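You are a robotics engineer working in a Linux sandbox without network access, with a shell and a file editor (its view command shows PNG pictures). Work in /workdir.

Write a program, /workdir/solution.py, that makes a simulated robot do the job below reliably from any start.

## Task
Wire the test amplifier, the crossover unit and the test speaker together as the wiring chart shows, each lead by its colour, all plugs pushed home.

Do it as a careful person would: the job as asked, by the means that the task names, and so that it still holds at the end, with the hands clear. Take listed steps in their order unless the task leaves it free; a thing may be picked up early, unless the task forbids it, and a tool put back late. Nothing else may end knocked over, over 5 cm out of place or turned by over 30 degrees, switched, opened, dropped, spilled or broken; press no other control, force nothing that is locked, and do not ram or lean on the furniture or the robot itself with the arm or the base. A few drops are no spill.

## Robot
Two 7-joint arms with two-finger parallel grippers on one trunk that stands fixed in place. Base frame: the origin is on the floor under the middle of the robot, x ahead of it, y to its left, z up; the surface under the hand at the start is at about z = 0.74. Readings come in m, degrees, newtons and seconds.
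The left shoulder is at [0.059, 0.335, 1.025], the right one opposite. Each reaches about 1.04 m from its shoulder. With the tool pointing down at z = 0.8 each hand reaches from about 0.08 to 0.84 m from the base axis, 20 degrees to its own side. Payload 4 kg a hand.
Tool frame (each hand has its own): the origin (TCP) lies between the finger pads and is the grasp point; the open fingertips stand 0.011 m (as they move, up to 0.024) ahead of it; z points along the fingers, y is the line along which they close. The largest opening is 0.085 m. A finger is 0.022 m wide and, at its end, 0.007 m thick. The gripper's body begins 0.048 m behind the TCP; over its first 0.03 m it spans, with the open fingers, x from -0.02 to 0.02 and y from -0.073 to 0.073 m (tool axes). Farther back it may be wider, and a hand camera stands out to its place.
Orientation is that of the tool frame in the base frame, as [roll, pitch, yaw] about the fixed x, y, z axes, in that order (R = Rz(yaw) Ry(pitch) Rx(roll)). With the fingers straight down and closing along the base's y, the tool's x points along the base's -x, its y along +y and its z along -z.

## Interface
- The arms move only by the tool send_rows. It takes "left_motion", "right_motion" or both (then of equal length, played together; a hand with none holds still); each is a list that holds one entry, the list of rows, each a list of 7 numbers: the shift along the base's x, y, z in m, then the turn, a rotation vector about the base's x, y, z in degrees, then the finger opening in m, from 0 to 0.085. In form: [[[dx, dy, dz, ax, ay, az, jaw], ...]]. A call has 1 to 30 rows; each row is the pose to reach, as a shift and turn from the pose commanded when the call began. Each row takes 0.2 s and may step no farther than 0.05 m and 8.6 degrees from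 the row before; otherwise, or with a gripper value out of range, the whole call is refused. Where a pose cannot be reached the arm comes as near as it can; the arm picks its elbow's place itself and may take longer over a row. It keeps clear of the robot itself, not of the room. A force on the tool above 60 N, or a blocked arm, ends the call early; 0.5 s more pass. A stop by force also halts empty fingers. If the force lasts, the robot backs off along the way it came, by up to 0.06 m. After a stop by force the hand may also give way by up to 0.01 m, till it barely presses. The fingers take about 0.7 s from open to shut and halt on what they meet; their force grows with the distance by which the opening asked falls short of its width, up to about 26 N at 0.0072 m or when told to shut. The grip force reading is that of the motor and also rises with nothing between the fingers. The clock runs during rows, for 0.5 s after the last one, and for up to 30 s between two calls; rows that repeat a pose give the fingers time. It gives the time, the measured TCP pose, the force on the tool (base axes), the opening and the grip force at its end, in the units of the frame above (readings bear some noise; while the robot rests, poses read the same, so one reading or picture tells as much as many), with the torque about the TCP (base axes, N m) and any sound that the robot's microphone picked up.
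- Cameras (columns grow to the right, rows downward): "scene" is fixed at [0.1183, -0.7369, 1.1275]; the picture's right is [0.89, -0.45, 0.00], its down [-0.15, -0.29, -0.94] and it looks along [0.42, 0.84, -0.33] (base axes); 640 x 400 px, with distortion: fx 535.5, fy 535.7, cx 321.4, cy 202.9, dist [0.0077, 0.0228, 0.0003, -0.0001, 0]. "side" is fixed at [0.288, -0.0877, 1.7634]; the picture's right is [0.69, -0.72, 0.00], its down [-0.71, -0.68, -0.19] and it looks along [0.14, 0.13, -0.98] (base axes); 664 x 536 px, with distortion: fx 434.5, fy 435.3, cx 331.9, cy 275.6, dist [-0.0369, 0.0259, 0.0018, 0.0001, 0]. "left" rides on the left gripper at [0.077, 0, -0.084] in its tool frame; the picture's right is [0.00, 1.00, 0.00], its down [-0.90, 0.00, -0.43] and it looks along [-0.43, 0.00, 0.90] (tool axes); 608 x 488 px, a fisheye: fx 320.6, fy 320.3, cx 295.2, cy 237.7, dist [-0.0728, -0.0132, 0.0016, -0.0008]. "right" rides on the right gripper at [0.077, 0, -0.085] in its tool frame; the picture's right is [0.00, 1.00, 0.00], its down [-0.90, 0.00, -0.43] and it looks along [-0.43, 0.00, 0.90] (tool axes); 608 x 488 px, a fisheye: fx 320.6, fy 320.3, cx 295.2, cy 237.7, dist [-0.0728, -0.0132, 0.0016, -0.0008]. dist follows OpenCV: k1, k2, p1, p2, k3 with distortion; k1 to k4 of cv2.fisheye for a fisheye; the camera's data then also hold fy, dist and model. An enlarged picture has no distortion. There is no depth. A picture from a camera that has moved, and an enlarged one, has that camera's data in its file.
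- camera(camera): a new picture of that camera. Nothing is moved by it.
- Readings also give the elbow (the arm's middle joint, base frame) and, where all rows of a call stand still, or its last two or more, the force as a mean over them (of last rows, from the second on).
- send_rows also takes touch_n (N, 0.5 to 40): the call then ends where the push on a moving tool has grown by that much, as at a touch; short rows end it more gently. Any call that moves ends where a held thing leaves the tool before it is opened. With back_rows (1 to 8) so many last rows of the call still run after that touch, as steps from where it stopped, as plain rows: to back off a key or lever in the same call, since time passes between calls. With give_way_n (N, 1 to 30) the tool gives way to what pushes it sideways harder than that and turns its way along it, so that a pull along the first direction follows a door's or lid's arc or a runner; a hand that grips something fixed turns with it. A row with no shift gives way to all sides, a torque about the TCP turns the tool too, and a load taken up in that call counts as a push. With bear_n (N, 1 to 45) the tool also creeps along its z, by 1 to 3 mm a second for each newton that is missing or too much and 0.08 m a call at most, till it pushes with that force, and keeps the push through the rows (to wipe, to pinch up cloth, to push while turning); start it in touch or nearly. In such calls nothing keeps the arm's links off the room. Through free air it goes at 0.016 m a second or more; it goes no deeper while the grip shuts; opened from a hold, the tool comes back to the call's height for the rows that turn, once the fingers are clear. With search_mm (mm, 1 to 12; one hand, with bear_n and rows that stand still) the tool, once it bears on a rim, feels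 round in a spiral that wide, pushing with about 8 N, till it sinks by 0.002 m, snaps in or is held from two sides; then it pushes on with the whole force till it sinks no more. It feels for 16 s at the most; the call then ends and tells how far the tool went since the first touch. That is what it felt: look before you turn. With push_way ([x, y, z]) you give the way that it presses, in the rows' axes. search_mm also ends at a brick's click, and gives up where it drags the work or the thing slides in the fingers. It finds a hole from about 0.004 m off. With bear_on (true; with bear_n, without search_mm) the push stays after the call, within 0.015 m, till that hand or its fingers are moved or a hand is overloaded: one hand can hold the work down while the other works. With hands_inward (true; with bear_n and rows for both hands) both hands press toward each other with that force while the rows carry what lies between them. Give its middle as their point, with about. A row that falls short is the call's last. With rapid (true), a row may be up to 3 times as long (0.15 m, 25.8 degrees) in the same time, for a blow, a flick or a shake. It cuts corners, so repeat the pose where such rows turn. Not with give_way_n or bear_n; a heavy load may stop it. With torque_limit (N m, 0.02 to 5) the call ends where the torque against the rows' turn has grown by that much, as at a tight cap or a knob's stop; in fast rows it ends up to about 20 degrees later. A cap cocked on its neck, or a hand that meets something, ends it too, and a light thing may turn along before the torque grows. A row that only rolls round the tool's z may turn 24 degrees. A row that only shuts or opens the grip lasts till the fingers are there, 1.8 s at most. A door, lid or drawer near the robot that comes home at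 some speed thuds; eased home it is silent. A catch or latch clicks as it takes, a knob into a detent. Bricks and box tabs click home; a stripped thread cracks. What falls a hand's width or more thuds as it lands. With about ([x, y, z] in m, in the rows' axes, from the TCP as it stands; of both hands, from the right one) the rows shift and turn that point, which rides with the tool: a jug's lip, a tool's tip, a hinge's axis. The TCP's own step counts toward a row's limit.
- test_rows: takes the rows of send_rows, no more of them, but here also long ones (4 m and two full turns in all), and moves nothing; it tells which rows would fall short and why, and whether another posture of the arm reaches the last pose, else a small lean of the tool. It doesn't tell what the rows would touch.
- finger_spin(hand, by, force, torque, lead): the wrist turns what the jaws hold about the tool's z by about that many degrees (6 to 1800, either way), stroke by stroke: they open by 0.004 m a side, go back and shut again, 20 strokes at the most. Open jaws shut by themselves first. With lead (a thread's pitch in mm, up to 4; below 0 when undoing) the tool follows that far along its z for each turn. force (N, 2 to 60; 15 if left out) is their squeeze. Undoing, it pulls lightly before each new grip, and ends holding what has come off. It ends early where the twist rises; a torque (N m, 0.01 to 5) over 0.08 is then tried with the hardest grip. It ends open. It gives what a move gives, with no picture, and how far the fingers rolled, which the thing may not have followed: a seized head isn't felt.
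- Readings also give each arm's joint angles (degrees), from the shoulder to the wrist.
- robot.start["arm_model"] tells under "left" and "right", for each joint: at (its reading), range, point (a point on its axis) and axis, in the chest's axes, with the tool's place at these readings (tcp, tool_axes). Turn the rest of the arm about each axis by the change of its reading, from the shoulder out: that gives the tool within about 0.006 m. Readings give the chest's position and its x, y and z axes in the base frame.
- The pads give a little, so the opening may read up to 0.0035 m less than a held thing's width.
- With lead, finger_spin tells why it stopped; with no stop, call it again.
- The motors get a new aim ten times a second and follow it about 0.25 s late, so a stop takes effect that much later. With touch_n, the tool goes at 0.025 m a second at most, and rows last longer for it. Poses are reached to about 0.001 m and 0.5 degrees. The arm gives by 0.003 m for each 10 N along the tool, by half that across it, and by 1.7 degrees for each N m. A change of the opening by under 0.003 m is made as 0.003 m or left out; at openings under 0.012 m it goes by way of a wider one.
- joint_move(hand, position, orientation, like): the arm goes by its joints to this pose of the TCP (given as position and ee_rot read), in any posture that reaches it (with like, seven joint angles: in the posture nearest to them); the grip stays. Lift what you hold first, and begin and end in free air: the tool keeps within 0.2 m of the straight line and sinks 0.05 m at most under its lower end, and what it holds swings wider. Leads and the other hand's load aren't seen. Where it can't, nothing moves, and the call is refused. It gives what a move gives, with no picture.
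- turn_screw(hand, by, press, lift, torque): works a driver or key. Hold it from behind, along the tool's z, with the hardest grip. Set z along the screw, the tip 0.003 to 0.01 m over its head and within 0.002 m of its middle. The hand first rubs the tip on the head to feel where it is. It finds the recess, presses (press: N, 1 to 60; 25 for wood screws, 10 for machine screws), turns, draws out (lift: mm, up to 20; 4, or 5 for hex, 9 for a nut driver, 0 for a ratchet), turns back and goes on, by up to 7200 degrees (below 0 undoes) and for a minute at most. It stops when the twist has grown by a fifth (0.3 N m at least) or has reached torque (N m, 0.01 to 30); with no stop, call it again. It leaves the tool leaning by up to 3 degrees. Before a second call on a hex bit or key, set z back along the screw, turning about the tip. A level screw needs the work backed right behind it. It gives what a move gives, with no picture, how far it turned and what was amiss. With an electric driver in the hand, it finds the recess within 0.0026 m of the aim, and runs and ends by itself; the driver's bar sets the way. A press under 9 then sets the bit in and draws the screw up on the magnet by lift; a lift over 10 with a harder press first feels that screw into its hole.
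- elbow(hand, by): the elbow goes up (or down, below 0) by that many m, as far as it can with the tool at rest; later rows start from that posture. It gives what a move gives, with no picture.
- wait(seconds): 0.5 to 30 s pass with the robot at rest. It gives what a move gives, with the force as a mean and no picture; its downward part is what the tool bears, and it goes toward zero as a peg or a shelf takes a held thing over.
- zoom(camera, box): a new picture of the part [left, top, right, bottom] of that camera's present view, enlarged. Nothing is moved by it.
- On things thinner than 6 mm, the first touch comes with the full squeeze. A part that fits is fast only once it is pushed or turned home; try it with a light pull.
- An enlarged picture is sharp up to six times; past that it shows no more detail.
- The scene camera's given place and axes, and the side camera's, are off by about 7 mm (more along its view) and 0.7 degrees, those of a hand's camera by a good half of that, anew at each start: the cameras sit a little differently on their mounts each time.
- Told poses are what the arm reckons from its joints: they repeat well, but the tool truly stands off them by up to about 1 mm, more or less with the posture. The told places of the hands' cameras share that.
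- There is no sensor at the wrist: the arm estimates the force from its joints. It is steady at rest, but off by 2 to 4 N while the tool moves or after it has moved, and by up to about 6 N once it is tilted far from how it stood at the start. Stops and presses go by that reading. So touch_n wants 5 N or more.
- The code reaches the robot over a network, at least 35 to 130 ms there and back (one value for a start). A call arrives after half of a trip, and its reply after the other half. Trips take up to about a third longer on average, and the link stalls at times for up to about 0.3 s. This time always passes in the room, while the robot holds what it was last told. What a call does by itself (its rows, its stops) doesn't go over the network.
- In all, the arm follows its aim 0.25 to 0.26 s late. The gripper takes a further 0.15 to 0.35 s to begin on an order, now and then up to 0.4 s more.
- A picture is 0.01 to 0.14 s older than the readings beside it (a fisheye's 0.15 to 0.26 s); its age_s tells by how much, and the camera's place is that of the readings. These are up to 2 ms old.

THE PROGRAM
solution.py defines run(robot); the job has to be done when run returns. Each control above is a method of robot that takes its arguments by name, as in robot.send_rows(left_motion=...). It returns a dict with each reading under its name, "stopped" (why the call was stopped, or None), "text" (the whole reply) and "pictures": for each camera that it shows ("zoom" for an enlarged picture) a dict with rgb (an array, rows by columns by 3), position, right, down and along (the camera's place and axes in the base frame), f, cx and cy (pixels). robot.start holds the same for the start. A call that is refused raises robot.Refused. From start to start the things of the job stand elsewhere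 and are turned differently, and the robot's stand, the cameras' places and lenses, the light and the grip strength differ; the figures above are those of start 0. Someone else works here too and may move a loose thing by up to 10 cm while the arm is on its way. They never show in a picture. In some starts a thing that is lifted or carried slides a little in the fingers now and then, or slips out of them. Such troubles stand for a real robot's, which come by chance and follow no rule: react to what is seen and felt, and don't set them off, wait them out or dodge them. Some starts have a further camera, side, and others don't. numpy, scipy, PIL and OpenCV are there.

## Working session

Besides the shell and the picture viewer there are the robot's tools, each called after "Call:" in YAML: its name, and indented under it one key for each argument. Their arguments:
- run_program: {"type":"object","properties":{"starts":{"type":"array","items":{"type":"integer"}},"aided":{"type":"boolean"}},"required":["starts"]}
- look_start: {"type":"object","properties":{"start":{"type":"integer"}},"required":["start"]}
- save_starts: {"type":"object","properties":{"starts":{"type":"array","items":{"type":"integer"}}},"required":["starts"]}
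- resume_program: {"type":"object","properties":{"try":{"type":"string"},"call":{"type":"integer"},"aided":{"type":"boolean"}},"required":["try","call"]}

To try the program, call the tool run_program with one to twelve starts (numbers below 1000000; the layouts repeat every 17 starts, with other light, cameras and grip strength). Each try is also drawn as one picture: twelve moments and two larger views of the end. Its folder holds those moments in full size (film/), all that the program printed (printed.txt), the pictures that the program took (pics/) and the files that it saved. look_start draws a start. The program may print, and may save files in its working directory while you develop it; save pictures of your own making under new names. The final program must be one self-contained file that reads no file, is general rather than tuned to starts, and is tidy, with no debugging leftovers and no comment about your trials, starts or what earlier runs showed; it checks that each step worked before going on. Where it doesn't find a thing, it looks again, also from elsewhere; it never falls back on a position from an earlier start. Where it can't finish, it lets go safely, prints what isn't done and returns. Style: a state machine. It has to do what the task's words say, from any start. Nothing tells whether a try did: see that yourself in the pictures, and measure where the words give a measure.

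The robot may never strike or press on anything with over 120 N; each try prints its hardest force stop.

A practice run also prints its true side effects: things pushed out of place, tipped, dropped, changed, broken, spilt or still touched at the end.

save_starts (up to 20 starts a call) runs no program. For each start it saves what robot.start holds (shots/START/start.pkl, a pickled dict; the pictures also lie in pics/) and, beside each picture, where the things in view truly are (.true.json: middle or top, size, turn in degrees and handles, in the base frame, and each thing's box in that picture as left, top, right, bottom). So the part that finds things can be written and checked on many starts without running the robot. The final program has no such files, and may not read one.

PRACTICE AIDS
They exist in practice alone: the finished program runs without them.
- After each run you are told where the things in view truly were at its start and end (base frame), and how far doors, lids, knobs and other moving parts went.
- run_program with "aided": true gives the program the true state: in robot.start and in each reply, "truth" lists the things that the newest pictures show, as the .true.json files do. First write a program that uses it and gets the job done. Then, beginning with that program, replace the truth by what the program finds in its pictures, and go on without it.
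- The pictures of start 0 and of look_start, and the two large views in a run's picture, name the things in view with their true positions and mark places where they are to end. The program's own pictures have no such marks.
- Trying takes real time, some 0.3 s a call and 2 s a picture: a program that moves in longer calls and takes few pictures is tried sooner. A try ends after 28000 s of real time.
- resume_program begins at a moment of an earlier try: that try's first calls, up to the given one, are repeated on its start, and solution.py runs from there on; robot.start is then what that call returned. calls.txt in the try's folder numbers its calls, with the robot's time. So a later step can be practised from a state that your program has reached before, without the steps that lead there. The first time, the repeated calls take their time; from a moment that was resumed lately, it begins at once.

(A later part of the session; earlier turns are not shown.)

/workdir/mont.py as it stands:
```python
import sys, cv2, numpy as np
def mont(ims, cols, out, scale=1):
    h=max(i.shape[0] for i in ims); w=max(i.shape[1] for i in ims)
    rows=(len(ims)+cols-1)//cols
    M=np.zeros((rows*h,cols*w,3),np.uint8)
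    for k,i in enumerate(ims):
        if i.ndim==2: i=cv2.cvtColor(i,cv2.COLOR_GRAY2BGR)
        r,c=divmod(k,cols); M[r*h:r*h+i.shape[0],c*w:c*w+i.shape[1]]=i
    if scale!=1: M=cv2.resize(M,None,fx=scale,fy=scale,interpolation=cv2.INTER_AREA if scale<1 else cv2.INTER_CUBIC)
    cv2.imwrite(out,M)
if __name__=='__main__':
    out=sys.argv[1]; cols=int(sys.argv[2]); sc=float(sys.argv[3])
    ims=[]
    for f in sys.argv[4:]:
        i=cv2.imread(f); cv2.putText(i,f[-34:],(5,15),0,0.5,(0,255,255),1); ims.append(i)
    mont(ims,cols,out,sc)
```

```bash
cd /workdir && sed -n 1,260p src/p6_job.py
```

```text
# ---------------------------------------------------------------------------------------------------
# The job
# ---------------------------------------------------------------------------------------------------

CARRY_Z = SOCKET_Z + 0.03       # of a plug's axis: over the seated plugs
CLEAR_Z = 0.89                  # of the tool point: over the units
STANDOFF = 0.022                # from pin to panel, where one picture shows both the pin and the hole
OPEN_SPAN = 0.14                # between a lead's plugs, so that one can go forward without the other
SNAG_FORCE = 9.0                # newtons; a harder pull on a cord would move a unit
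MOST_SETBACKS = 12              # for one socket

# Where the hands look for the units: ahead, outward, height, tilt.
SEARCH_POSES = [(0.46, 0.20, 0.93, 25), (0.42, 0.28, 0.97, 20), (0.52, 0.15, 0.95, 22), (0.38, 0.18, 0.95, 25)]
# Where the cameras look for plugs: before the panels, outward from their middle.
OVERVIEWS = [(0.11, 0.17), (0.20, 0.15), (0.08, 0.28), (0.22, 0.30)]


class Job:
    """The state machine: each state does one step, checks it, and returns the next state."""

    def __init__(self, robot):
        self.hands = [Hand(robot, "left"), Hand(robot, "right")]
        self.rig = Rig()
        self.setbacks = dict.fromkeys(COLOUR_OF, 0)
        self.doubtful_looks = 0
        self.looks, self.loose, self.phantoms, self.bad_grips, self.bad_hands = [], [], [], [], []
        self.snapped = set()
        self.hand = self.socket = self.plug = self.twin = None
        self.around = self.hold = self.tow = None
        self.held = self.hole = self.sight_line = None

    def run(self):
        state = self.get_ready
        while state:
            dbg("STATE", state.__name__, self.socket)  # dev
            state = state()

    def setback(self, what, state):
        self.setbacks[self.socket] += 1
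        print(f"{COLOUR_OF[self.socket].capitalize()} lead, {' '.join(self.socket)}: {what}.")
        dbg("  SETBACK", what)  # dev
        return state

    def wanted(self):
        return [s for s in COLOUR_OF if s not in self.rig.seated and self.setbacks[s] < MOST_SETBACKS]

    # -- finding things ---------------------------------------------------------------------------

    def get_ready(self):
        for hand in self.hands:
            hand.take_posture(hand.rest_pose())
        return self.survey

    def survey(self):
        """Find the three units by their rows of sockets."""
        for ahead, outward, height, tilt in SEARCH_POSES:
            self.looks = self.look_for_rings({hand: Pose(np.array([ahead, hand.outward * outward, height]), tilt, 0.0)
                                              for hand in self.hands})
            self.rig.units = match_units(np.vstack([view.on_plane(rings, SOCKET_Z * UP, UP) for _, view, rings in self.looks]))
            if len(self.rig.units) == len(PANELS):
                return self.calibrate
        print("The units were not found.")
        return self.finish

    def calibrate(self):
        """See the sockets from more sides, and the fingertips, to learn how the cameras sit on the hands."""
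        middle, box = self.rig.middle(), self.rig.units["crossover"]
        for distance, tilt, yaw in ((0.22, 25, 30), (0.26, 6, 0)):
            poses = {}
            for hand in self.hands:
                way = box.yaw - hand.outward * yaw
                place = middle + hand.outward * 0.17 * box.left - distance * heading(way, tilt - 70)
                poses[hand] = hand.pose_with_camera_at(place, tilt, way)
            self.looks += self.look_for_rings(poses)
        self.fit_rig(0.022)
        views = {hand: [] for hand in self.hands}
        for before, outward in ((0.19, 0.22), (0.22, 0.25)):
            drive_both({hand: Pose(np.array([self.rig.front() - before, hand.outward * outward, CLEAR_Z]), LOOK_DOWN, 0.0)
                        for hand in self.hands})
            for hand in self.hands:
                views[hand].append(hand.look())
        for hand in self.hands:
            hand.find_fingers(views[hand])
        self.fit_rig(0.008)
        return self.choose

    def fit_rig(self, tolerance):
        sightings = [(hand, view.picture, label_rings(View(view.picture, hand.mount), rings, self.rig.units, tolerance))
                     for hand, view, rings in self.looks]
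        self.rig.units = adjust(self.rig.units, sightings, self.hands)

    def relocate(self):
        """A unit is not where it was: find it again by its empty sockets and its seated plugs."""
        box = self.rig.unit(self.socket)
        homes = {label: self.rig.plug_at_home((box.name, label)) for label in PANELS[box.name][2]}
        for before, aside in ((0.15, 0.0), (0.22, 0.06), (0.12, -0.06)):
            self.take_turn(list(homes.values()), box.middle + [-before, aside, 0.25], 10.0)
            view = self.hand.look()
            rings = view.on_plane(find_rings(view), SOCKET_Z * UP, UP)
            level = BenchMap(view, box.middle, (0.15, 0.25), self.hand.aim.blocks()[:-1], seated=True)
            marks = {label: np.vstack([rings] + [plug.points([PLUG_TIP - PIN_DEPTH, 0, 0]) for plug in level.plugs(home.colour)
                                                 if abs(wrap(plug.yaw - box.yaw)) < 25 and (box.name, label) in self.rig.seated])
                     for label, home in homes.items()}
            found = relocated(box, marks)
            dbg("  relocate", box, found, {k: len(v) for k, v in marks.items()})  # dev
            if found:
                self.rig.units[box.name] = replace(found, middle=np.append(found.middle[:2], box.middle[2]))
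                break
        return self.choose

    def look_for_rings(self, poses):
        drive_both(poses)
        views = {hand: hand.look() for hand in poses}
        return [(hand, view, find_rings(view)) for hand, view in views.items()]

    def hiding(self):
        return self.rig.blocks() + [corners for hand in self.hands for corners in hand.aim.blocks()[:-1]]

    def choose(self):
        """Look over the bench and pick the next plug."""
        wanted = self.wanted()
        if not wanted:
            return self.verify
        before, outward = OVERVIEWS[self.doubtful_looks % len(OVERVIEWS)]
        places = {hand: self.rig.middle() + [-before, hand.outward * outward, 0.27] for hand in self.hands}
        drive_both({hand: hand.pose_looking_from(place) for hand, place in places.items()})
        maps = [BenchMap(hand.look(), place, (0.22, 0.33), self.hiding()) for hand, place in places.items()]
        found = {colour: self.find_loose(maps, colour) for colour in CHART if self.rig.open_sockets(colour)}
        self.loose = [one.plug for loose in found.values() for one in loose]
        moves = [(cost + 0.1 * self.setbacks[socket] + 3 * max(0.0, 0.8 - plug.quality), plug, socket, twin)
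                 for cost, plug, socket, twin in rank_moves(self.rig, found) if socket in wanted]
        for cost, plug, socket, _ in moves: dbg("  move", round(cost, 3), plug.colour, plug.centre.round(3), round(plug.yaw), round(plug.quality, 2), socket)  # dev
        if moves:
            _, self.plug, self.socket, self.twin = min(moves, key=lambda move: move[0])
            if self.plug.quality > 0.75 - 0.1 * self.doubtful_looks:
                return self.inspect
        self.doubtful_looks += 1
        if self.doubtful_looks % len(OVERVIEWS):
            return self.choose
        for self.socket in wanted:
            self.setbacks[self.socket] += 2
            self.setback("the plug is not found", None)
        return self.verify

    def find_loose(self, maps, colour):
        """The best seen plugs of a colour, as many as it has open sockets."""
        seen_in = {replace(plug, quality=plug.quality - 0.15 * sum(overlap(plug, p) for p in self.phantoms)): bench
                   for bench in maps for plug in bench.plugs(colour)}
        cords = {plug: seen_in[plug].follow_cord(plug) for plug in distinct(seen_in)[:len(self.rig.open_sockets(colour))]}
        return [LoosePlug(plug, cord, seen_in[plug].lying_on(cord, colour)) for plug, cord in cords.items()]

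    def take_turn(self, plugs, place, tilt=LOOK_DOWN):
        """Choose the hand for these plugs and look down from `place` with it; the other one goes out of its way."""
        def effort(hand):
            return (sum(hand.strain(Hold(0.0, 0.0).pose(plug, hand)) - 0.1 * hand.outward * plug.centre[1] for plug in plugs)
                    + 0.1 * self.bad_hands.count(hand))

        self.hand, idle = sorted(self.hands, key=effort)
        outward = max(0.3, 0.35 + max(idle.outward * plug.centre[1] for plug in plugs))
        drive_both({self.hand: self.hand.pose_looking_from(place, tilt), idle: idle.rest_pose(outward)})

    def inspect(self):
        """Look at the plug from straight above and see where the fingers can go."""
        plug, home = self.plug, self.rig.plug_at_home(self.socket)
        self.take_turn([plug, home], plug.centre - 0.01 * plug.along + 0.25 * UP)
        hand, middle = self.hand, plug.centre - 0.045 * plug.along
        view = hand.zoom(middle + block((-0.11, 0.11), (-0.11, 0.11), (0,)))
        bench = BenchMap(view, middle, (0.14, 0.14), self.hiding())
        sight = Sight(view, plug.colour)
        guesses = [plug] + [p for p in bench.plug_guesses(plug.colour) if np.linalg.norm(p.centre - plug.centre) < 0.02]
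        seen = max((fit_plug(sight, guess, [0.003, 0.003, 0.001, 6, 1, 1]) for guess in guesses), key=lambda p: p.quality)
        dbg("  top", hand.side, seen.centre.round(4), round(seen.yaw, 1), round(pitch_of(seen.along), 1), round(seen.quality, 2))  # dev
        hidden = self.rig.clearance(plug.centre[None] + (SOCKET_Z - BENCH_Z - PLUG_RADIUS) * UP) < 0.025
        if seen.quality < 0.45 and not hidden:
            self.phantoms.append(plug)
            return self.setback("the plug is not where it was seen", self.choose)
        self.plug = seen if seen.quality > 0.45 else plug
        others = [other for other in self.loose if other is not plug and not overlap(other, self.plug)]
        self.around = Surroundings(bench, self.plug, self.rig, others)
        dev_map(self.around)  # dev
        self.hold = self.around.best_hold(hand)
        if self.hold and seen.quality > 0.6 and all(np.linalg.norm((seen.centre - p)[:2]) > 0.004 for p in self.bad_grips):
            if hand.can_follow(*self.way_down(self.hold.pose(seen, hand)), self.hold.pose(home, hand)):
                return self.grasp
            self.bad_hands.append(hand)
        tows = itertools.islice(self.around.tows(hand, self.bad_grips), 4)
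        self.tow = next((tow for tow in tows if hand.can_follow(*self.way_down(tow.start), *tow.path)), None)
        if self.tow:
            return self.setback("the plug has to be drawn into the open", self.draw_out)
        self.bad_hands.append(hand)
        return self.setback("there is no room for the fingers", self.choose)

    # -- handling a plug --------------------------------------------------------------------------

    @staticmethod
    def way_down(pose):
        hover = pose.shifted(0.04 * UP)
        return hover.shifted(max(0.0, CLEAR_Z - hover.position[2]) * UP), hover, pose

    def go_over(self, pose):
        return self.hand.go(*self.way_down(pose)[:2], hold=2)

    def go_down(self, pose):
        """True unless the fingers meet something on the way that is higher than a cord on the bench."""
        hand = self.hand
        hand.go(pose.shifted(0.025 * UP))
        hand.go(pose, step=0.005, touch_n=7)
        highest = max(pose.position[2], BENCH_Z + FINGER_TIP + HIGH) + 0.002
        return np.linalg.norm((hand.position - pose.position)[:2]) < 0.002 and hand.position[2] < highest

    def draw_out(self):
        """Take the lead where there is room and draw its plug into the open."""
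        hand, tow = self.hand, self.tow
        self.bad_grips.append(tow.start.position)
        if not self.go_over(tow.start) or not self.go_down(tow.start):
            return self.withdraw
        hand.go(replace(hand.aim, opening=tow.shut_to), pressing=True)
        if tow.shut_to or 0.004 < hand.width < 0.0165:
            lift = 0.0 if tow.shut_to else 0.005
            path = [replace(pose, opening=tow.shut_to).shifted(lift * UP) for pose in (tow.start, *tow.path)]
            if not hand.go(*path, step=0.01, touch_n=SNAG_FORCE):
                hand.go(hand.aim.towards(path[0], 0.3), step=0.01)
            hand.go(hand.aim.shifted(-lift * UP), step=0.005, touch_n=7)
        return self.withdraw

    def grasp(self):
        """Check the plug's place from just above it, go down round it and shut the fingers."""
        hand = self.hand
        if not self.go_over(self.hold.pose(self.plug, self.hand)):
            self.bad_hands.append(hand)
            return self.setback("the hand did not get over the plug", self.withdraw)
        sight = Sight(hand.zoom(self.plug.points(block((-0.035, 0.045), (-0.02, 0.02), (0,)))), self.plug.colour)
        guess = level_plug(self.plug.colour, [*self.plug.centre[:2], BENCH_Z + PLUG_RADIUS], self.plug.yaw)
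        flat = fit_plug(sight, guess, [0.002, 0.002, 0.0002, 3, 0.5, 15])
        propped = best_fit(sight, guess, [0.001, 0.001, 0.004, 2, 6, 15],
                           [[0, 0, height, 0, pitch, 0] for height in (0.002, 0.005) for pitch in (-7, 0, 7)])
        for plug in (flat, propped): dbg("  hover", ((guess.axes.T @ (plug.centre - guess.centre)) * 1e3).round(1), round(plug.yaw - guess.yaw, 1), round(pitch_of(plug.along), 1), round(plug.roll), round(plug.quality, 2))  # dev
        raised = propped.centre[2] > guess.centre[2] + 0.001 and propped.quality > flat.quality + 0.03
        self.plug = plug = propped if raised else flat
        if plug.quality < 0.35:
            return self.setback("the plug has moved", self.withdraw)
        if self.close_on_plug():
            return self.carry
        self.bad_grips.append(plug.centre)
        return self.withdraw

    def close_on_plug(self):
        """Go down and grip; self.held is then the plug in the tool's frame."""
        hand = self.hand
        if not self.go_down(self.hold.pose(self.plug, self.hand)):
            return self.setback("the fingers met something", False)
        hand.go(replace(hand.aim, opening=0.0), pressing=True)
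        if not self.gripping():
            return self.setback("the fingers did not close on the plug", False)
        held = self.plug.relative_to(hand.position, hand.axes)
        along, left = unit(held.along * [1, 0, 1]), np.array([0.0, 1.0, 0.0])
        self.held = replace(held, centre=held.centre * [1, 0, 1], axes=np.array([along, left, np.cross(along, left)]).T)
        return True
```

```bash
cd /workdir && sed -n 260,500p src/p6_job.py
```

```text
        return True

    def gripping(self):
        return 0.0105 < self.hand.width < 0.0165

    def pose_for(self, tip, yaw):
        """The hand's pose that puts the held plug's tip there, level and pointing that way."""
        aim = self.hand.aim
        along = aim.axes @ self.held.along
        tilt, yaw = float(np.clip(aim.tilt - pitch_of(along), 7, 30)), yaw + wrap(aim.yaw - yaw_of(along))
        return Pose(tip - tool_axes(tilt, yaw) @ self.held.tip, tilt, yaw, 0.0)

    def held_tip(self):
        return self.hand.position + self.hand.axes @ self.held.tip

    def put_down(self):
        """Lay the held plug down again about where it lay before or, if its cord holds it back, on the way there."""
        hand = self.hand
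        tip = np.array([min(self.plug.tip[0], self.rig.front() - 0.06), self.plug.tip[1], BENCH_Z + PLUG_RADIUS])
        pose = self.pose_for(tip, np.clip(self.plug.yaw, -40, 40))
        back = min(0.0, self.rig.front() - 0.07 - self.held_tip()[0])
        raised = hand.aim.shifted(np.array([back, 0.0, max(0.0, CARRY_Z - self.held_tip()[2])]))
        hand.go(raised, step=0.02, touch_n=SNAG_FORCE)
        if not hand.go(pose.shifted((CARRY_Z - tip[2]) * UP), step=0.02, touch_n=5):
            hand.go(hand.aim.towards(raised, 0.3), step=0.02)
        hand.go(hand.aim.shifted((tip[2] + 0.001 - self.held_tip()[2]) * UP), step=0.005, touch_n=6)
        return self.withdraw

    def put_down_and_relocate(self):
        self.put_down()
        self.let_go()
        return self.relocate

    def let_go(self):
        """Open the fingers a little and go straight up; give way to a cord that has caught on a finger."""
        hand = self.hand
        hand.go(replace(hand.aim, opening=max(hand.aim.opening, 0.024)), pressing=True)
        for _ in range(5):
            clear = hand.aim.shifted(0.03 * UP - 0.03 * np.tan(np.radians(hand.aim.tilt) / 2) * heading(hand.aim.yaw))
            if hand.go(clear, clear.shifted(max(0.0, CLEAR_Z - clear.position[2]) * UP), step=0.02, touch_n=7):
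                break
            eased = hand.aim.shifted(0.02 * unit(hand.force * [1, 1, 0] + 1e-6))
            if self.rig.hand_clearance(eased) > 0.002:
                hand.go(eased, step=0.01, touch_n=SNAG_FORCE)
        self.held = None

    def withdraw(self):
        self.let_go()
        return self.choose

    def carry(self):
        """Lift the plug over the others and bring it before its socket."""
        hand, box, place = self.hand, self.rig.unit(self.socket), self.rig.place(self.socket)
        start = hand.aim.shifted(0.002 * UP)
        slid_out = start.shifted(-0.035 * heading(self.plug.yaw))
        if self.around.pin_covered() and self.rig.hand_clearance(slid_out) > 0.002:
            start = slid_out
        tip = start.position + start.axes @ self.held.tip
        back = np.array([min(0.0, self.rig.front() - 0.04 - tip[0]), 0.0, 0.0])
        path = [start, start.shifted(back + 0.01 * UP), start.shifted(back + (CARRY_Z - tip[2]) * UP)]
        gate = place - 0.045 * box.inward + (CARRY_Z - SOCKET_Z) * UP
        if self.twin:
            side = np.sign(self.plug.centre[1] - self.twin.centre[1])
            wide = side * max(side * gate[1], side * self.twin.centre[1] + OPEN_SPAN)
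            path += [self.pose_for(np.array([x, wide, CARRY_Z]), box.yaw)
                     for x in (tip[0] + back[0], min(gate[0], self.rig.front() - 0.04))]
        path += [self.pose_for(gate, box.yaw), self.pose_for(place - STANDOFF * box.inward, box.yaw)]
        arrived = hand.go(*path, step=0.02, hold=2, touch_n=SNAG_FORCE)
        if not self.gripping():
            return self.setback("the plug slipped out of the fingers", self.withdraw)
        if not arrived:
            self.bad_hands.append(hand)
            return self.setback("the hand did not get to the socket", self.put_down)
        return self.take_aim

    def take_aim(self):
        """Measure the plug in the fingers and the hole in one picture, and square the plug up to the panel."""
        hand, box, place = self.hand, self.rig.unit(self.socket), self.rig.place(self.socket)
        for _ in range(4):
            expected = self.held.carried(hand.position, hand.axes)
            view = hand.zoom(np.vstack([expected.tail - 0.01 * UP, place + 0.014 * UP]))
            plug = self.measure_held(Sight(view, expected.colour), expected)
            if plug is None:
                return self.setback("the plug is not seen in the fingers", self.put_down)
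            self.held = plug.relative_to(hand.position, hand.axes)
            hole, contrast = hole_centre(view, place, box.left, 0.005)
            dbg("  hole", ((hole - place) * 1e3).round(2), round(contrast, 2))  # dev
            pose = self.pose_for(place - STANDOFF * box.inward, box.yaw)
            if abs(pitch_of(pose.axes @ self.held.along)) > 5:
                return self.setback("the plug has turned in the fingers", self.put_down)
            if abs(pose.tilt - hand.aim.tilt) < 3 and np.linalg.norm(pose.position - hand.aim.position) < 0.005:
                if contrast < 0.25:
                    return self.setback("the hole is not seen", self.put_down_and_relocate)
                self.sight_line = (hole - view.origin) / ((hole - view.origin) @ box.inward)
                self.hole = hole + 0.5 * (place[2] - hole[2]) / self.sight_line[2] * self.sight_line
                return self.enter
            hand.go(pose, step=0.01, hold=2)
            if not self.gripping():
                return self.setback("the plug slipped out of the fingers", self.withdraw)
        return self.setback("the plug does not keep still in the fingers", self.put_down)

    def measure_held(self, sight, expected):
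        plug = fit_plug(sight, expected, [0.0015, 0.001, 0.0006, 2, 1, 10])
        dbg("  held", (expected.axes.T @ (plug.centre - expected.centre) * 1e3).round(2), round(plug.yaw - expected.yaw, 1), round(pitch_of(plug.along), 1), round(plug.roll), round(plug.quality, 2))  # dev
        if plug.quality < 0.7:
            slid = best_fit(sight, expected, [0.006, 0.001, 0.002, 2, 12, 10],
                            [[along, 0, 0, 0, pitch, 0] for along in np.arange(-0.009, 0.01, 0.003) for pitch in (0, -12, 12, -25, 25)])
            dbg("  slid", (expected.axes.T @ (slid.centre - expected.centre) * 1e3).round(2), round(slid.yaw - expected.yaw, 1), round(pitch_of(slid.along), 1), round(slid.roll), round(slid.quality, 2))  # dev
            if slid.quality > plug.quality + 0.08:
                plug = slid
        return plug if plug.quality > 0.35 else None

    def depth(self):
        """Of the held plug's tip behind the panel."""
        return (self.held_tip() - self.hole) @ self.rig.unit(self.socket).inward

    def line_up(self):
        """Bring the pin just before the hole, making up for what the arm falls short by."""
        hand, box = self.hand, self.rig.unit(self.socket)
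        tip = self.hole - 0.003 * box.inward
        hand.go(self.pose_for(tip, box.yaw), step=0.006, hold=1)
        for _ in range(2):
            miss = tip - self.held_tip()
            miss -= (miss @ box.inward) * box.inward
            dbg("  miss", (miss * 1e3).round(2))  # dev
            if np.linalg.norm(miss) < 0.0006:
                break
            hand.go(hand.aim.shifted(0.5 * miss), hold=1)

    def enter(self):
        """Put the pin into the hole. Where it lands on the rim, the touch tells how far off the panel really is."""
        hand, box = self.hand, self.rig.unit(self.socket)
        for attempt in range(4):
            self.line_up()
            if attempt < 2:
                hand.go(hand.aim.shifted(0.012 * box.inward), step=0.002, hold=1, pressing=True)
            else:
                hand.go(hand.aim, hold=4, pressing=True, bear_n=10, search_mm=3 * (attempt - 1), push_way=box.inward.tolist())
                hand.go(self.pose_for(self.held_tip() + 0.004 * box.inward, box.yaw), step=0.002, hold=1, pressing=True)
            dbg("  depth", round(self.depth() * 1e3, 2))  # dev
            if not self.gripping():
                return self.setback("the plug slipped out of the fingers", self.release)
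            if self.depth() > 0.004:
                return self.push
            self.hole = self.hole + self.sight_line * np.clip(self.depth(), -0.004, 0.003)
        hand.go(self.pose_for(self.hole - STANDOFF * box.inward, box.yaw), step=0.006, hold=2)
        return self.setback("the pin did not go in", self.put_down if self.setbacks[self.socket] % 2 else self.take_aim)

    def push(self):
        """Push until the plug snaps home."""
        hand, box = self.hand, self.rig.unit(self.socket)
        snapped = "snap" in hand.sounds
        for beyond in (0.008, 0.013, 0.018):
            if snapped or hand.force @ box.inward < -32:
                break
            advance = PIN_DEPTH + beyond - self.depth() - (hand.aim.position - hand.position) @ box.inward
            relief = 0.0001 * (hand.force - (hand.force @ box.inward) * box.inward)
            hand.go(hand.aim.shifted(advance * box.inward + relief), step=0.003, hold=1, pressing=True)
            snapped = "snap" in hand.sounds
            dbg("  depth", round(self.depth() * 1e3, 2))  # dev
        hand.go(replace(hand.aim, position=hand.position - 0.0003 * box.inward), step=0.006, pressing=True)
        dbg("  final", snapped, round(self.depth() * 1e3, 2), ((self.held_tip() - self.hole) * 1e3).round(2), ((self.held_tip() - self.rig.place(self.socket)) * 1e3).round(2))  # dev
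        if not snapped:
            return self.setback("no snap was heard", self.release)
        self.rig.seated.add(self.socket)
        self.snapped.add(self.socket)
        self.doubtful_looks, self.phantoms, self.bad_grips, self.bad_hands = 0, [], [], []
        return self.withdraw

    def release(self):
        """Let go of a plug that may or may not be in its socket, and go and see."""
        self.rig.seated.add(self.socket)
        self.snapped.discard(self.socket)
        self.let_go()
        return self.verify

    # -- checking ---------------------------------------------------------------------------------

    def verify(self):
        """Look at every seated plug: it has to be there, and right up against the panel."""
        for name, box in self.rig.units.items():
            sockets = [s for s in COLOUR_OF if s[0] == name and s in self.rig.seated]
            if not sockets:
                continue
            self.socket, homes = sockets[0], [self.rig.plug_at_home(socket) for socket in sockets]
            middle = np.mean([home.centre for home in homes], axis=0)
            self.take_turn(homes, middle + [-0.08, 0, 0.22])
            view = self.hand.zoom(np.vstack([home.points(block((-0.05, 0.03), (-0.02, 0.02), (0,))) for home in homes]))
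            for self.socket, home in zip(sockets, homes):
                self.plug = best_fit(Sight(view, home.colour), home, [0.006, 0.001, 0.001, 2, 2, 1],
                                     [[-out, 0, 0, 0, 0, 0] for out in (0.0, 0.004, 0.008, 0.012)])
                out = (home.centre - self.plug.centre) @ box.inward
                contrast = hole_centre(view, self.rig.place(self.socket), box.left, 0.002)[1]
                dbg("  verify", self.socket, round(out * 1e3, 1), round(self.plug.quality, 2), round(contrast, 2))  # dev
                seen = self.plug.quality > 0.4
                if seen and out < (0.0035 if self.socket in self.snapped else 0.002):
                    continue
                if self.setbacks[self.socket] >= MOST_SETBACKS or (not seen and contrast > 0.3):
                    self.rig.seated.remove(self.socket)
                    self.setback("the plug is not in the socket", None)
                elif seen:
                    return self.setback("the plug stands out", self.reseat)
                else:
                    return self.setback("neither the plug nor the socket is seen", self.relocate)
        return self.choose if self.wanted() else self.finish

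    def reseat(self):
        """Grip a plug that is only part way in, to push it home."""
        self.hold, self.hole = Hold(-0.005, 0.026), self.rig.place(self.socket)
        return self.push if self.go_over(self.hold.pose(self.plug, self.hand)) and self.close_on_plug() else self.release

    def finish(self):
        """Raise both hands clear of the work and tell what is left."""
        drive_both({hand: hand.rest_pose() for hand in self.hands})
        for socket, colour in COLOUR_OF.items():
            if socket not in self.rig.seated:
                print(f"Not done: the {colour} plug is not home in {' '.join(socket)}.")
        if len(self.rig.seated) == len(COLOUR_OF):
            print("All ten plugs are home.")
        return None


def run(robot):
    Job(robot).run()
def dev_map(a, n=[0]):  # dev
    b = a.bench; im = b.view.sample(b.view.rgb, b.grid)[..., ::-1].copy(); im[~b.seen] //= 2  # dev
    k = np.round((a.things - b.corner) / b.cell).astype(int); im2 = im.copy(); im2[k[:, 1], k[:, 0]] = (255, 0, 255); k = np.round((a.solids - b.corner) / b.cell).astype(int); im2[k[:, 1], k[:, 0]] = (128, 0, 128)  # dev
    for p in np.round((np.vstack([a.cord, a.plug.tip, a.plug.centre])[:, :2] - b.corner) / b.cell).astype(int): cv2.circle(im2, (int(p[0]), int(p[1])), 1, (255, 255, 255), -1)  # dev
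    n[0] += 1; cv2.imwrite("map%02d.png" % n[0], np.hstack([np.rot90(im[::-1]), np.rot90(im2[::-1])])); dbg("  map", n[0])  # dev
```

```bash
cd /workdir && ls runs/014_start32 && cat runs/014_start32/printed.txt | head -40 && grep -v "^   go\|  move\|touching" runs/014_start32/log.txt | grep -n "" | sed -n 1,200p | cut -c1-260 | awk 'NR>40' | head -150
```

```text
calls.txt
film
film.png
log.txt
map01.png
map02.png
map03.png
map04.png
map05.png
map06.png
map07.png
map08.png
map09.png
map10.png
map11.png
map12.png
map13.png
map14.png
map15.png
map16.png
map17.png
map18.png
map19.png
map20.png
pics
printed.txt
solution.py
Green lead, crossover COM: the plug has to be drawn into the open.
Green lead, crossover COM: the plug is not where it was seen.
Green lead, crossover COM: the plug has to be drawn into the open.
Green lead, crossover COM: there is no room for the fingers.
Green lead, crossover COM: there is no room for the fingers.
Green lead, crossover COM: there is no room for the fingers.
Green lead, crossover COM: there is no room for the fingers.
Green lead, crossover COM: there is no room for the fingers.
Green lead, crossover COM: there is no room for the fingers.
Green lead, crossover COM: there is no room for the fingers.
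Green lead, crossover COM: there is no room for the fingers.
Green lead, crossover COM: there is no room for the fingers.
Not done: the green plug is not home in crossover COM.
41:STATE enter ('speaker', 'WOOFER')
42:  miss [-0.02 -0.18  0.87]
43:  miss [-0.04 -0.35  0.47]
44:  depth 7.04
45:STATE push ('speaker', 'WOOFER')
46:  depth 18.9
47:  final True 18.88 [18.75 -2.28 -1.14] [18.24 -1.4  -1.44]
48:STATE withdraw ('speaker', 'WOOFER')
49:STATE choose ('speaker', 'WOOFER')
50:  order ('yellow', 'green', 'black', 'red') 0.006
51:STATE inspect ('speaker', 'TWEETER')
52:  top right [ 0.5561 -0.0578  0.7471] 35.9 -2.0 0.98
53:  map 3
54:  hold Hold(offset=-0.002, opening=0.03, aside=0.0, floor=0.0004) 0.12
55:STATE grasp ('speaker', 'TWEETER')
56:  hover [ 0.1  0.3 -0.1] 0.1 -0.1 1 0.9
57:  hover [ 1.   0.3 -1.3] 0.1 0.8 1 0.9
58:STATE carry ('speaker', 'TWEETER')
59:STATE take_aim ('speaker', 'TWEETER')
60:  held [-0.16  0.63 -0.84] 0.1 0.7 0 0.91
61:  hole [ 0.11  0.94 -0.28] 0.63
62:STATE enter ('speaker', 'TWEETER')
63:  miss [-0.06 -0.48  0.41]
64:  miss [-0.06 -0.48  0.11]
65:  depth 6.66
66:STATE push ('speaker', 'TWEETER')
67:  depth 18.82
68:  final True 18.81 [18.67 -2.31 -0.88] [18.51 -1.33 -1.02]
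69:STATE withdraw ('speaker', 'TWEETER')
70:STATE choose ('speaker', 'TWEETER')
71:  order ('green', 'black', 'red') 0.0
72:STATE inspect ('crossover', 'HIGH')
73:  top left [0.567  0.0152 0.7476] 20.9 -1.7 0.93
74:  map 4
75:  hold Hold(offset=-0.002, opening=0.03, aside=0.0, floor=0.0004) 0.0
76:STATE grasp ('crossover', 'HIGH')
77:  hover [ 1.7 -0.9  0.1] -0.0 0.4 -10 1.0
78:  hover [ 1.4 -0.9  0.5] -0.0 0.3 -10 1.0
79:STATE carry ('crossover', 'HIGH')
80:STATE take_aim ('crossover', 'HIGH')
81:  held [0.86 0.04 0.21] 0.1 0.9 -6 0.95
82:  hole [-0.    1.2   2.76] 0.69
83:STATE enter ('crossover', 'HIGH')
84:  miss [ 0.   -0.7   0.33]
85:  miss [ 0.   -0.65  0.13]
86:  depth 6.21
87:STATE push ('crossover', 'HIGH')
88:  depth 18.57
89:  final True 18.48 [18.48 -0.74 -0.6 ] [21.11  0.5   0.78]
90:STATE withdraw ('crossover', 'HIGH')
91:STATE choose ('crossover', 'HIGH')
92:  order ('green', 'black', 'red') 0.0
93:STATE inspect ('speaker', 'COM')
94:  top right [0.5963 0.0633 0.746 ] 15.0 -1.4 1.0
95:  map 5
96:  hold Hold(offset=-0.002, opening=0.03, aside=0.0, floor=0.0004) 0.14
97:STATE grasp ('speaker', 'COM')
98:  hover [-1.7  0.3 -0.2] 0.0 -0.6 0 0.87
99:  hover [ 0.4  0.3 -3. ] 0.0 1.1 0 0.97
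100:STATE carry ('speaker', 'COM')
101:STATE take_aim ('speaker', 'COM')
102:  held [ 1.34  0.58 -0.95] 0.1 1.0 -2 0.94
103:  hole [0.1  0.85 0.23] 0.67
104:STATE enter ('speaker', 'COM')
105:  miss [ 0.01  0.08 -0.69]
106:  miss [ 0.01  0.04 -0.35]
107:  depth 7.13
108:STATE push ('speaker', 'COM')
109:  depth 18.85
110:  final True 18.88 [18.72 -2.51 -1.02] [19.05 -1.68 -0.91]
111:STATE withdraw ('speaker', 'COM')
112:STATE choose ('speaker', 'COM')
113:  order ('black', 'red') 0.0
114:STATE inspect ('crossover', 'COM')
115:  top left [0.6259 0.1346 0.7469] 57.3 -0.5 0.98
116:  map 6
117:  tow 16.4 -0.095 Pose(position=array([0.57171586, 0.05502427, 0.7647    ]), tilt=0.0, yaw=18.30633445115234, opening=0.02) Pose(position=array([0.59633686, 0.02151461, 0.7647    ]), tilt=0.0, yaw=-5.693665548847662, opening=0.085)
118:  SETBACK the plug has to be drawn into the open
119:STATE draw_out ('crossover', 'COM')
120:STATE withdraw ('crossover', 'COM')
121:STATE choose ('crossover', 'COM')
122:  order ('black', 'red') 0.0
123:STATE inspect ('crossover', 'IN-')
124:  top left [0.5987 0.2487 0.7466] 7.8 -0.4 0.94
125:  map 7
126:  hold Hold(offset=-0.002, opening=0.03, aside=0.0, floor=0.0004) 0.0
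127:STATE grasp ('crossover', 'IN-')
128:  hover [ 1.2  0.1 -0.1] -0.0 0.2 -3 0.79
129:  hover [ 1.9  0.1 -1.1] 0.0 0.9 -3 0.81
130:STATE carry ('crossover', 'IN-')
131:STATE take_aim ('crossover', 'IN-')
132:  held [ 0.7  -0.2   0.26] -0.2 0.8 -1 0.83
133:  hole [-0.    0.48  2.14] 0.69
134:STATE enter ('crossover', 'IN-')
135:  miss [-0.    0.07  0.31]
136:  depth 6.01
137:STATE push ('crossover', 'IN-')
138:  depth 17.87
139:  final True 17.82 [17.82 -0.07 -0.21] [19.88  0.44  0.85]
140:STATE withdraw ('crossover', 'IN-')
141:STATE choose ('crossover', 'IN-')
142:  order ('red',) 0
143:STATE inspect ('amplifier', 'MINUS')
144:  top left [0.5807 0.296  0.7465] 31.1 -0.9 0.93
145:  map 8
146:  hold Hold(offset=-0.002, opening=0.03, aside=0.0, floor=0.0004) 0.0
147:STATE grasp ('amplifier', 'MINUS')
148:  hover [ 1.9 -0.4  0. ] -0.1 0.4 -1 0.72
149:  hover [-1.1  0.1  2.7] -1.2 1.0 2 0.69
150:STATE carry ('amplifier', 'MINUS')
151:STATE take_aim ('amplifier', 'MINUS')
152:  held [0.43 0.08 0.03] -0.0 0.6 -2 0.93
153:  hole [ 0.   -0.26  1.45] 0.72
154:STATE enter ('amplifier', 'MINUS')
155:  miss [ 0.   -0.47  0.69]
156:  miss [ 0.   -0.47  0.49]
157:  depth 6.16
158:STATE push ('amplifier', 'MINUS')
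159:  depth 18.56
160:  final True 18.49 [18.49  0.05 -0.82] [19.9  -0.19 -0.09]
161:STATE withdraw ('amplifier', 'MINUS')
162:STATE choose ('amplifier', 'MINUS')
163:  order ('red',) 0
164:STATE inspect ('crossover', 'IN+')
165:  top left [0.5722 0.3761 0.7471] 24.4 -0.8 0.97
166:  map 9
167:  hold Hold(offset=-0.002, opening=0.03, aside=0.0, floor=0.0004) 0.0
168:STATE grasp ('crossover', 'IN+')
169:  hover [ 1.1 -0.2  0. ] -0.2 0.3 -7 1.0
170:  hover [ 1.1 -0.2 -0. ] -0.2 0.5 -7 1.0
171:STATE carry ('crossover', 'IN+')
172:STATE take_aim ('crossover', 'IN+')
173:  held [0.54 0.11 0.15] -0.6 0.7 -6 0.93
174:  hole [-0.    0.95  2.36] 0.69
175:STATE enter ('crossover', 'IN+')
176:  miss [ 0.   -0.28  0.77]
177:  miss [ 0.   -0.46  0.57]
178:  depth 6.28
179:STATE push ('crossover', 'IN+')
180:  depth 18.11
181:  final True 18.15 [18.15 -0.17 -0.27] [20.44  0.82  0.91]
182:STATE withdraw ('crossover', 'IN+')
183:STATE choose ('crossover', 'IN+')
184:  order () 0
185:STATE inspect ('amplifier', 'PLUS')
186:  top left [0.5517 0.4183 0.7471] 51.3 -1.3 0.95
187:  map 10
188:  hold Hold(offset=-0.002, opening=0.03, aside=0.0, floor=0.0004) 0.0
189:STATE grasp ('amplifier', 'PLUS')
190:  hover [ 1.3 -0.6  0. ] -0.3 0.5 -7 0.98
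```

View /workdir/runs/014_start32/film.png

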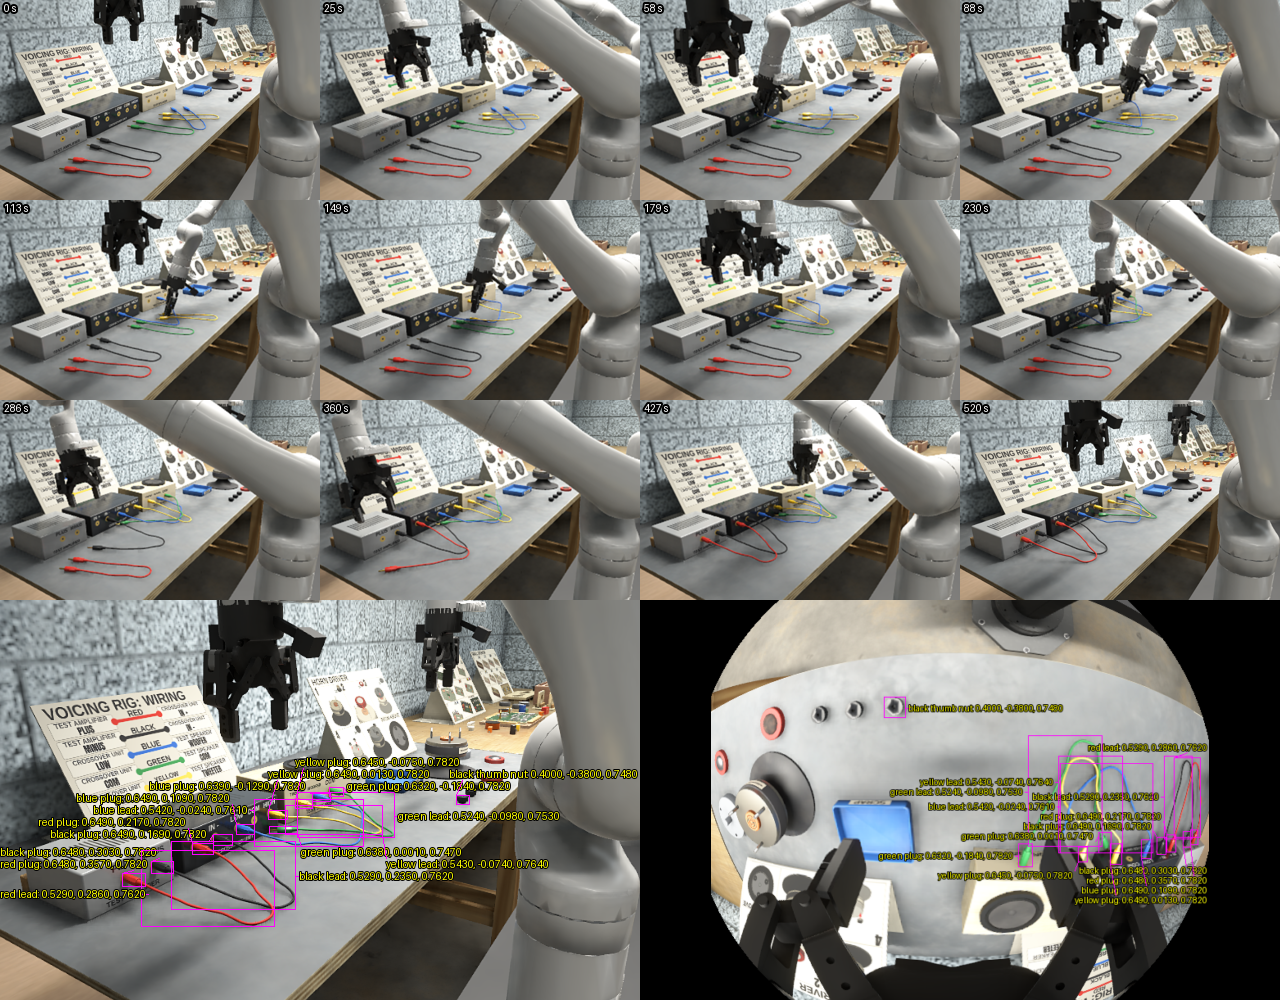

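```bash
cd /workdir && python3 mont.py view/m.png 2 1.2 runs/014_start32/map01.png runs/014_start32/map05.png runs/014_start32/map06.png runs/014_start32/map11.png runs/014_start32/map12.png runs/014_start32/map13.png; grep -v "^   go\|  move\|touching" runs/014_start32/log.txt | sed -n '1,12p;200,240p' | cut -c1-260; grep -n "move" runs/014_start32/log.txt | head -50
```

```text
STATE get_ready None
STATE survey None
STATE calibrate None
  adjust [10, 8, 6, 6, 7, 8] [array([-1.2,  4.7,  4.5, -0.1,  0.2,  0.2]), array([ 0.4,  1.5,  2.4,  0.1, -0. ,  0. ])] [(array([0.6598, 0.1146, 0.7818]), 0.2), (array([ 0.648 , -0.1502,  0.7821]), -6.5), (array([0.6593, 0.3456, 0.7819]), 0.1)] [np.float64(0.2
  fingers left [-4.29 -1.07  1.  ] [-0.01  0.02  0.3 ]
  fingers right [-1.64  0.93 -2.14] [0.27 0.32 0.42]
  adjust [10, 8, 6, 6, 7, 8] [array([-2.4,  4.6,  4.2, -0. ,  0.1,  0.3]), array([-0.6, -1.4,  3.8, -0.2,  0.1,  0.1])] [(array([0.6591, 0.1131, 0.7816]), 0.0), (array([ 0.6464, -0.1507,  0.7819]), -6.8), (array([0.6588, 0.3445, 0.7819]), 0.0)] [np.float64(0.2
STATE choose None
  order ('blue', 'yellow', 'green', 'black', 'red') 0.205
STATE inspect ('crossover', 'LOW')
  top right [ 0.559  -0.1209  0.7464] -32.2 -2.3 1.0
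  map 1
STATE push ('amplifier', 'PLUS')
  depth 18.64
  final True 18.64 [18.64 -0.05 -0.85] [ 2.022e+01  2.000e-02 -3.000e-02]
STATE withdraw ('amplifier', 'PLUS')
STATE choose ('amplifier', 'PLUS')
  order () 0
STATE choose ('crossover', 'COM')
  order () 0
STATE inspect ('crossover', 'COM')
  top left [ 0.4965 -0.0197  0.747 ] -159.8 -0.2 0.25
  SETBACK the plug is not where it was seen
STATE choose ('crossover', 'COM')
  order () 0
STATE choose ('crossover', 'COM')
  order () 0
STATE inspect ('crossover', 'COM')
  top left [0.6424 0.1041 0.7472] 58.6 0.3 0.72
  map 11
  tow 9.81 -0.105 Pose(position=array([0.57543212, 0.02227553, 0.7647    ]), tilt=0.0, yaw=34.61670423136252, opening=0.024) Pose(position=array([ 0.58348107, -0.07740001,  0.7647    ]), tilt=0.0, yaw=-25.38329576863748, opening=0.085)
  SETBACK the plug has to be drawn into the open
STATE draw_out ('crossover', 'COM')
STATE withdraw ('crossover', 'COM')
STATE choose ('crossover', 'COM')
  order () 0
STATE inspect ('crossover', 'COM')
  top left [ 0.6346 -0.0014  0.7474] 39.5 -0.5 0.58
  map 12
  SETBACK there is no room for the fingers
STATE choose ('crossover', 'COM')
  order () 0
STATE inspect ('crossover', 'COM')
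  top right [ 0.6355 -0.0014  0.7465] 38.5 -0.7 0.69
  map 13
  SETBACK there is no room for the fingers
STATE choose ('crossover', 'COM')
  order () 0
STATE inspect ('crossover', 'COM')
  top left [ 6.354e-01 -5.000e-04  7.473e-01] 39.3 0.3 0.59
  map 14
  SETBACK there is no room for the fingers
STATE choose ('crossover', 'COM')
24:  move 0.633 red [0.551 0.42  0.747] 24 0.97 ('amplifier', 'PLUS')
25:  move 0.033 red [0.571 0.376 0.747] 24 0.97 ('crossover', 'IN+')
26:  move 0.388 black [0.591 0.296 0.747] 8 1.0 ('amplifier', 'MINUS')
27:  move 0.001 black [0.598 0.246 0.747] 9 1.0 ('crossover', 'IN-')
28:  move 0.0 blue [ 0.559 -0.121  0.747] -32 0.99 ('crossover', 'LOW')
29:  move 0.6 blue [ 0.518 -0.16   0.747] -31 0.99 ('speaker', 'WOOFER')
30:  move 0.601 green [0.582 0.109 0.747] 16 1.0 ('crossover', 'COM')
31:  move 0.001 green [0.595 0.063 0.747] 16 1.0 ('speaker', 'COM')
32:  move 0.923 yellow [ 0.529 -0.019  0.747] 32 0.98 ('crossover', 'HIGH')
33:  move 0.323 yellow [ 0.555 -0.059  0.747] 36 0.98 ('speaker', 'TWEETER')
69:  move 0.629 red [0.551 0.42  0.747] 25 0.97 ('amplifier', 'PLUS')
70:  move 0.029 red [0.571 0.376 0.747] 25 0.97 ('crossover', 'IN+')
71:  move 0.377 black [0.591 0.296 0.747] 8 0.99 ('amplifier', 'MINUS')
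72:  move 0.001 black [0.598 0.248 0.747] 8 1.0 ('crossover', 'IN-')
73:  move -0.2 blue [ 0.503 -0.17   0.747] -55 0.99 ('speaker', 'WOOFER')
74:  move 0.608 green [0.582 0.109 0.747] 16 1.0 ('crossover', 'COM')
75:  move 0.008 green [0.595 0.063 0.747] 16 1.0 ('speaker', 'COM')
76:  move 0.6 yellow [ 0.53  -0.018  0.747] 33 0.98 ('crossover', 'HIGH')
77:  move 0.0 yellow [ 0.555 -0.058  0.747] 36 0.98 ('speaker', 'TWEETER')
115:  move 0.63 red [0.551 0.42  0.747] 24 0.97 ('amplifier', 'PLUS')
116:  move 0.03 red [0.571 0.376 0.747] 24 0.97 ('crossover', 'IN+')
117:  move 0.374 black [0.591 0.296 0.747] 8 1.0 ('amplifier', 'MINUS')
118:  move 0.001 black [0.598 0.248 0.747] 8 1.0 ('crossover', 'IN-')
119:  move 0.601 green [0.582 0.108 0.747] 16 1.0 ('crossover', 'COM')
120:  move 0.001 green [0.595 0.062 0.747] 15 1.0 ('speaker', 'COM')
121:  move 0.6 yellow [ 0.54  -0.017  0.747] 41 0.99 ('crossover', 'HIGH')
122:  move 0.0 yellow [ 0.555 -0.059  0.747] 36 0.99 ('speaker', 'TWEETER')
160:  move 0.633 red [0.551 0.421 0.747] 25 0.97 ('amplifier', 'PLUS')
161:  move 0.033 red [0.571 0.377 0.747] 25 0.97 ('crossover', 'IN+')
162:  move 0.395 black [0.592 0.297 0.747] 8 1.0 ('amplifier', 'MINUS')
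163:  move 0.001 black [0.598 0.246 0.747] 10 1.0 ('crossover', 'IN-')
164:  move 0.6 green [0.582 0.109 0.747] 16 1.0 ('crossover', 'COM')
165:  move 0.0 green [0.595 0.063 0.747] 15 1.0 ('speaker', 'COM')
166:  move -0.2 yellow [0.566 0.013 0.747] 21 0.99 ('crossover', 'HIGH')
205:  move 0.63 red [0.551 0.42  0.747] 24 0.97 ('amplifier', 'PLUS')
206:  move 0.03 red [0.571 0.376 0.747] 24 0.97 ('crossover', 'IN+')
207:  move 0.375 black [0.591 0.296 0.747] 8 1.0 ('amplifier', 'MINUS')
208:  move 0.001 black [0.598 0.248 0.747] 8 1.0 ('crossover', 'IN-')
209:  move 0.6 green [0.582 0.108 0.747] 16 1.0 ('crossover', 'COM')
210:  move 0.0 green [0.595 0.062 0.747] 15 1.0 ('speaker', 'COM')
250:  move 0.629 red [0.551 0.42  0.747] 25 0.97 ('amplifier', 'PLUS')
251:  move 0.029 red [0.571 0.376 0.747] 25 0.97 ('crossover', 'IN+')
252:  move 0.375 black [0.591 0.296 0.747] 8 1.0 ('amplifier', 'MINUS')
253:  move 0.0 black [0.598 0.248 0.747] 8 1.0 ('crossover', 'IN-')
254:  move -0.2 green [0.626 0.132 0.747] 58 0.96 ('crossover', 'COM')
276:  move 0.633 red [0.552 0.419 0.747] 24 0.97 ('amplifier', 'PLUS')
277:  move 0.033 red [0.572 0.375 0.747] 24 0.97 ('crossover', 'IN+')
278:  move 0.379 black [0.592 0.295 0.747] 8 0.99 ('amplifier', 'MINUS')
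279:  move 0.0 black [0.598 0.246 0.747] 9 1.0 ('crossover', 'IN-')
280:  move 0.108 green [ 0.497 -0.021  0.747] -157 0.73 ('crossover', 'COM')
```

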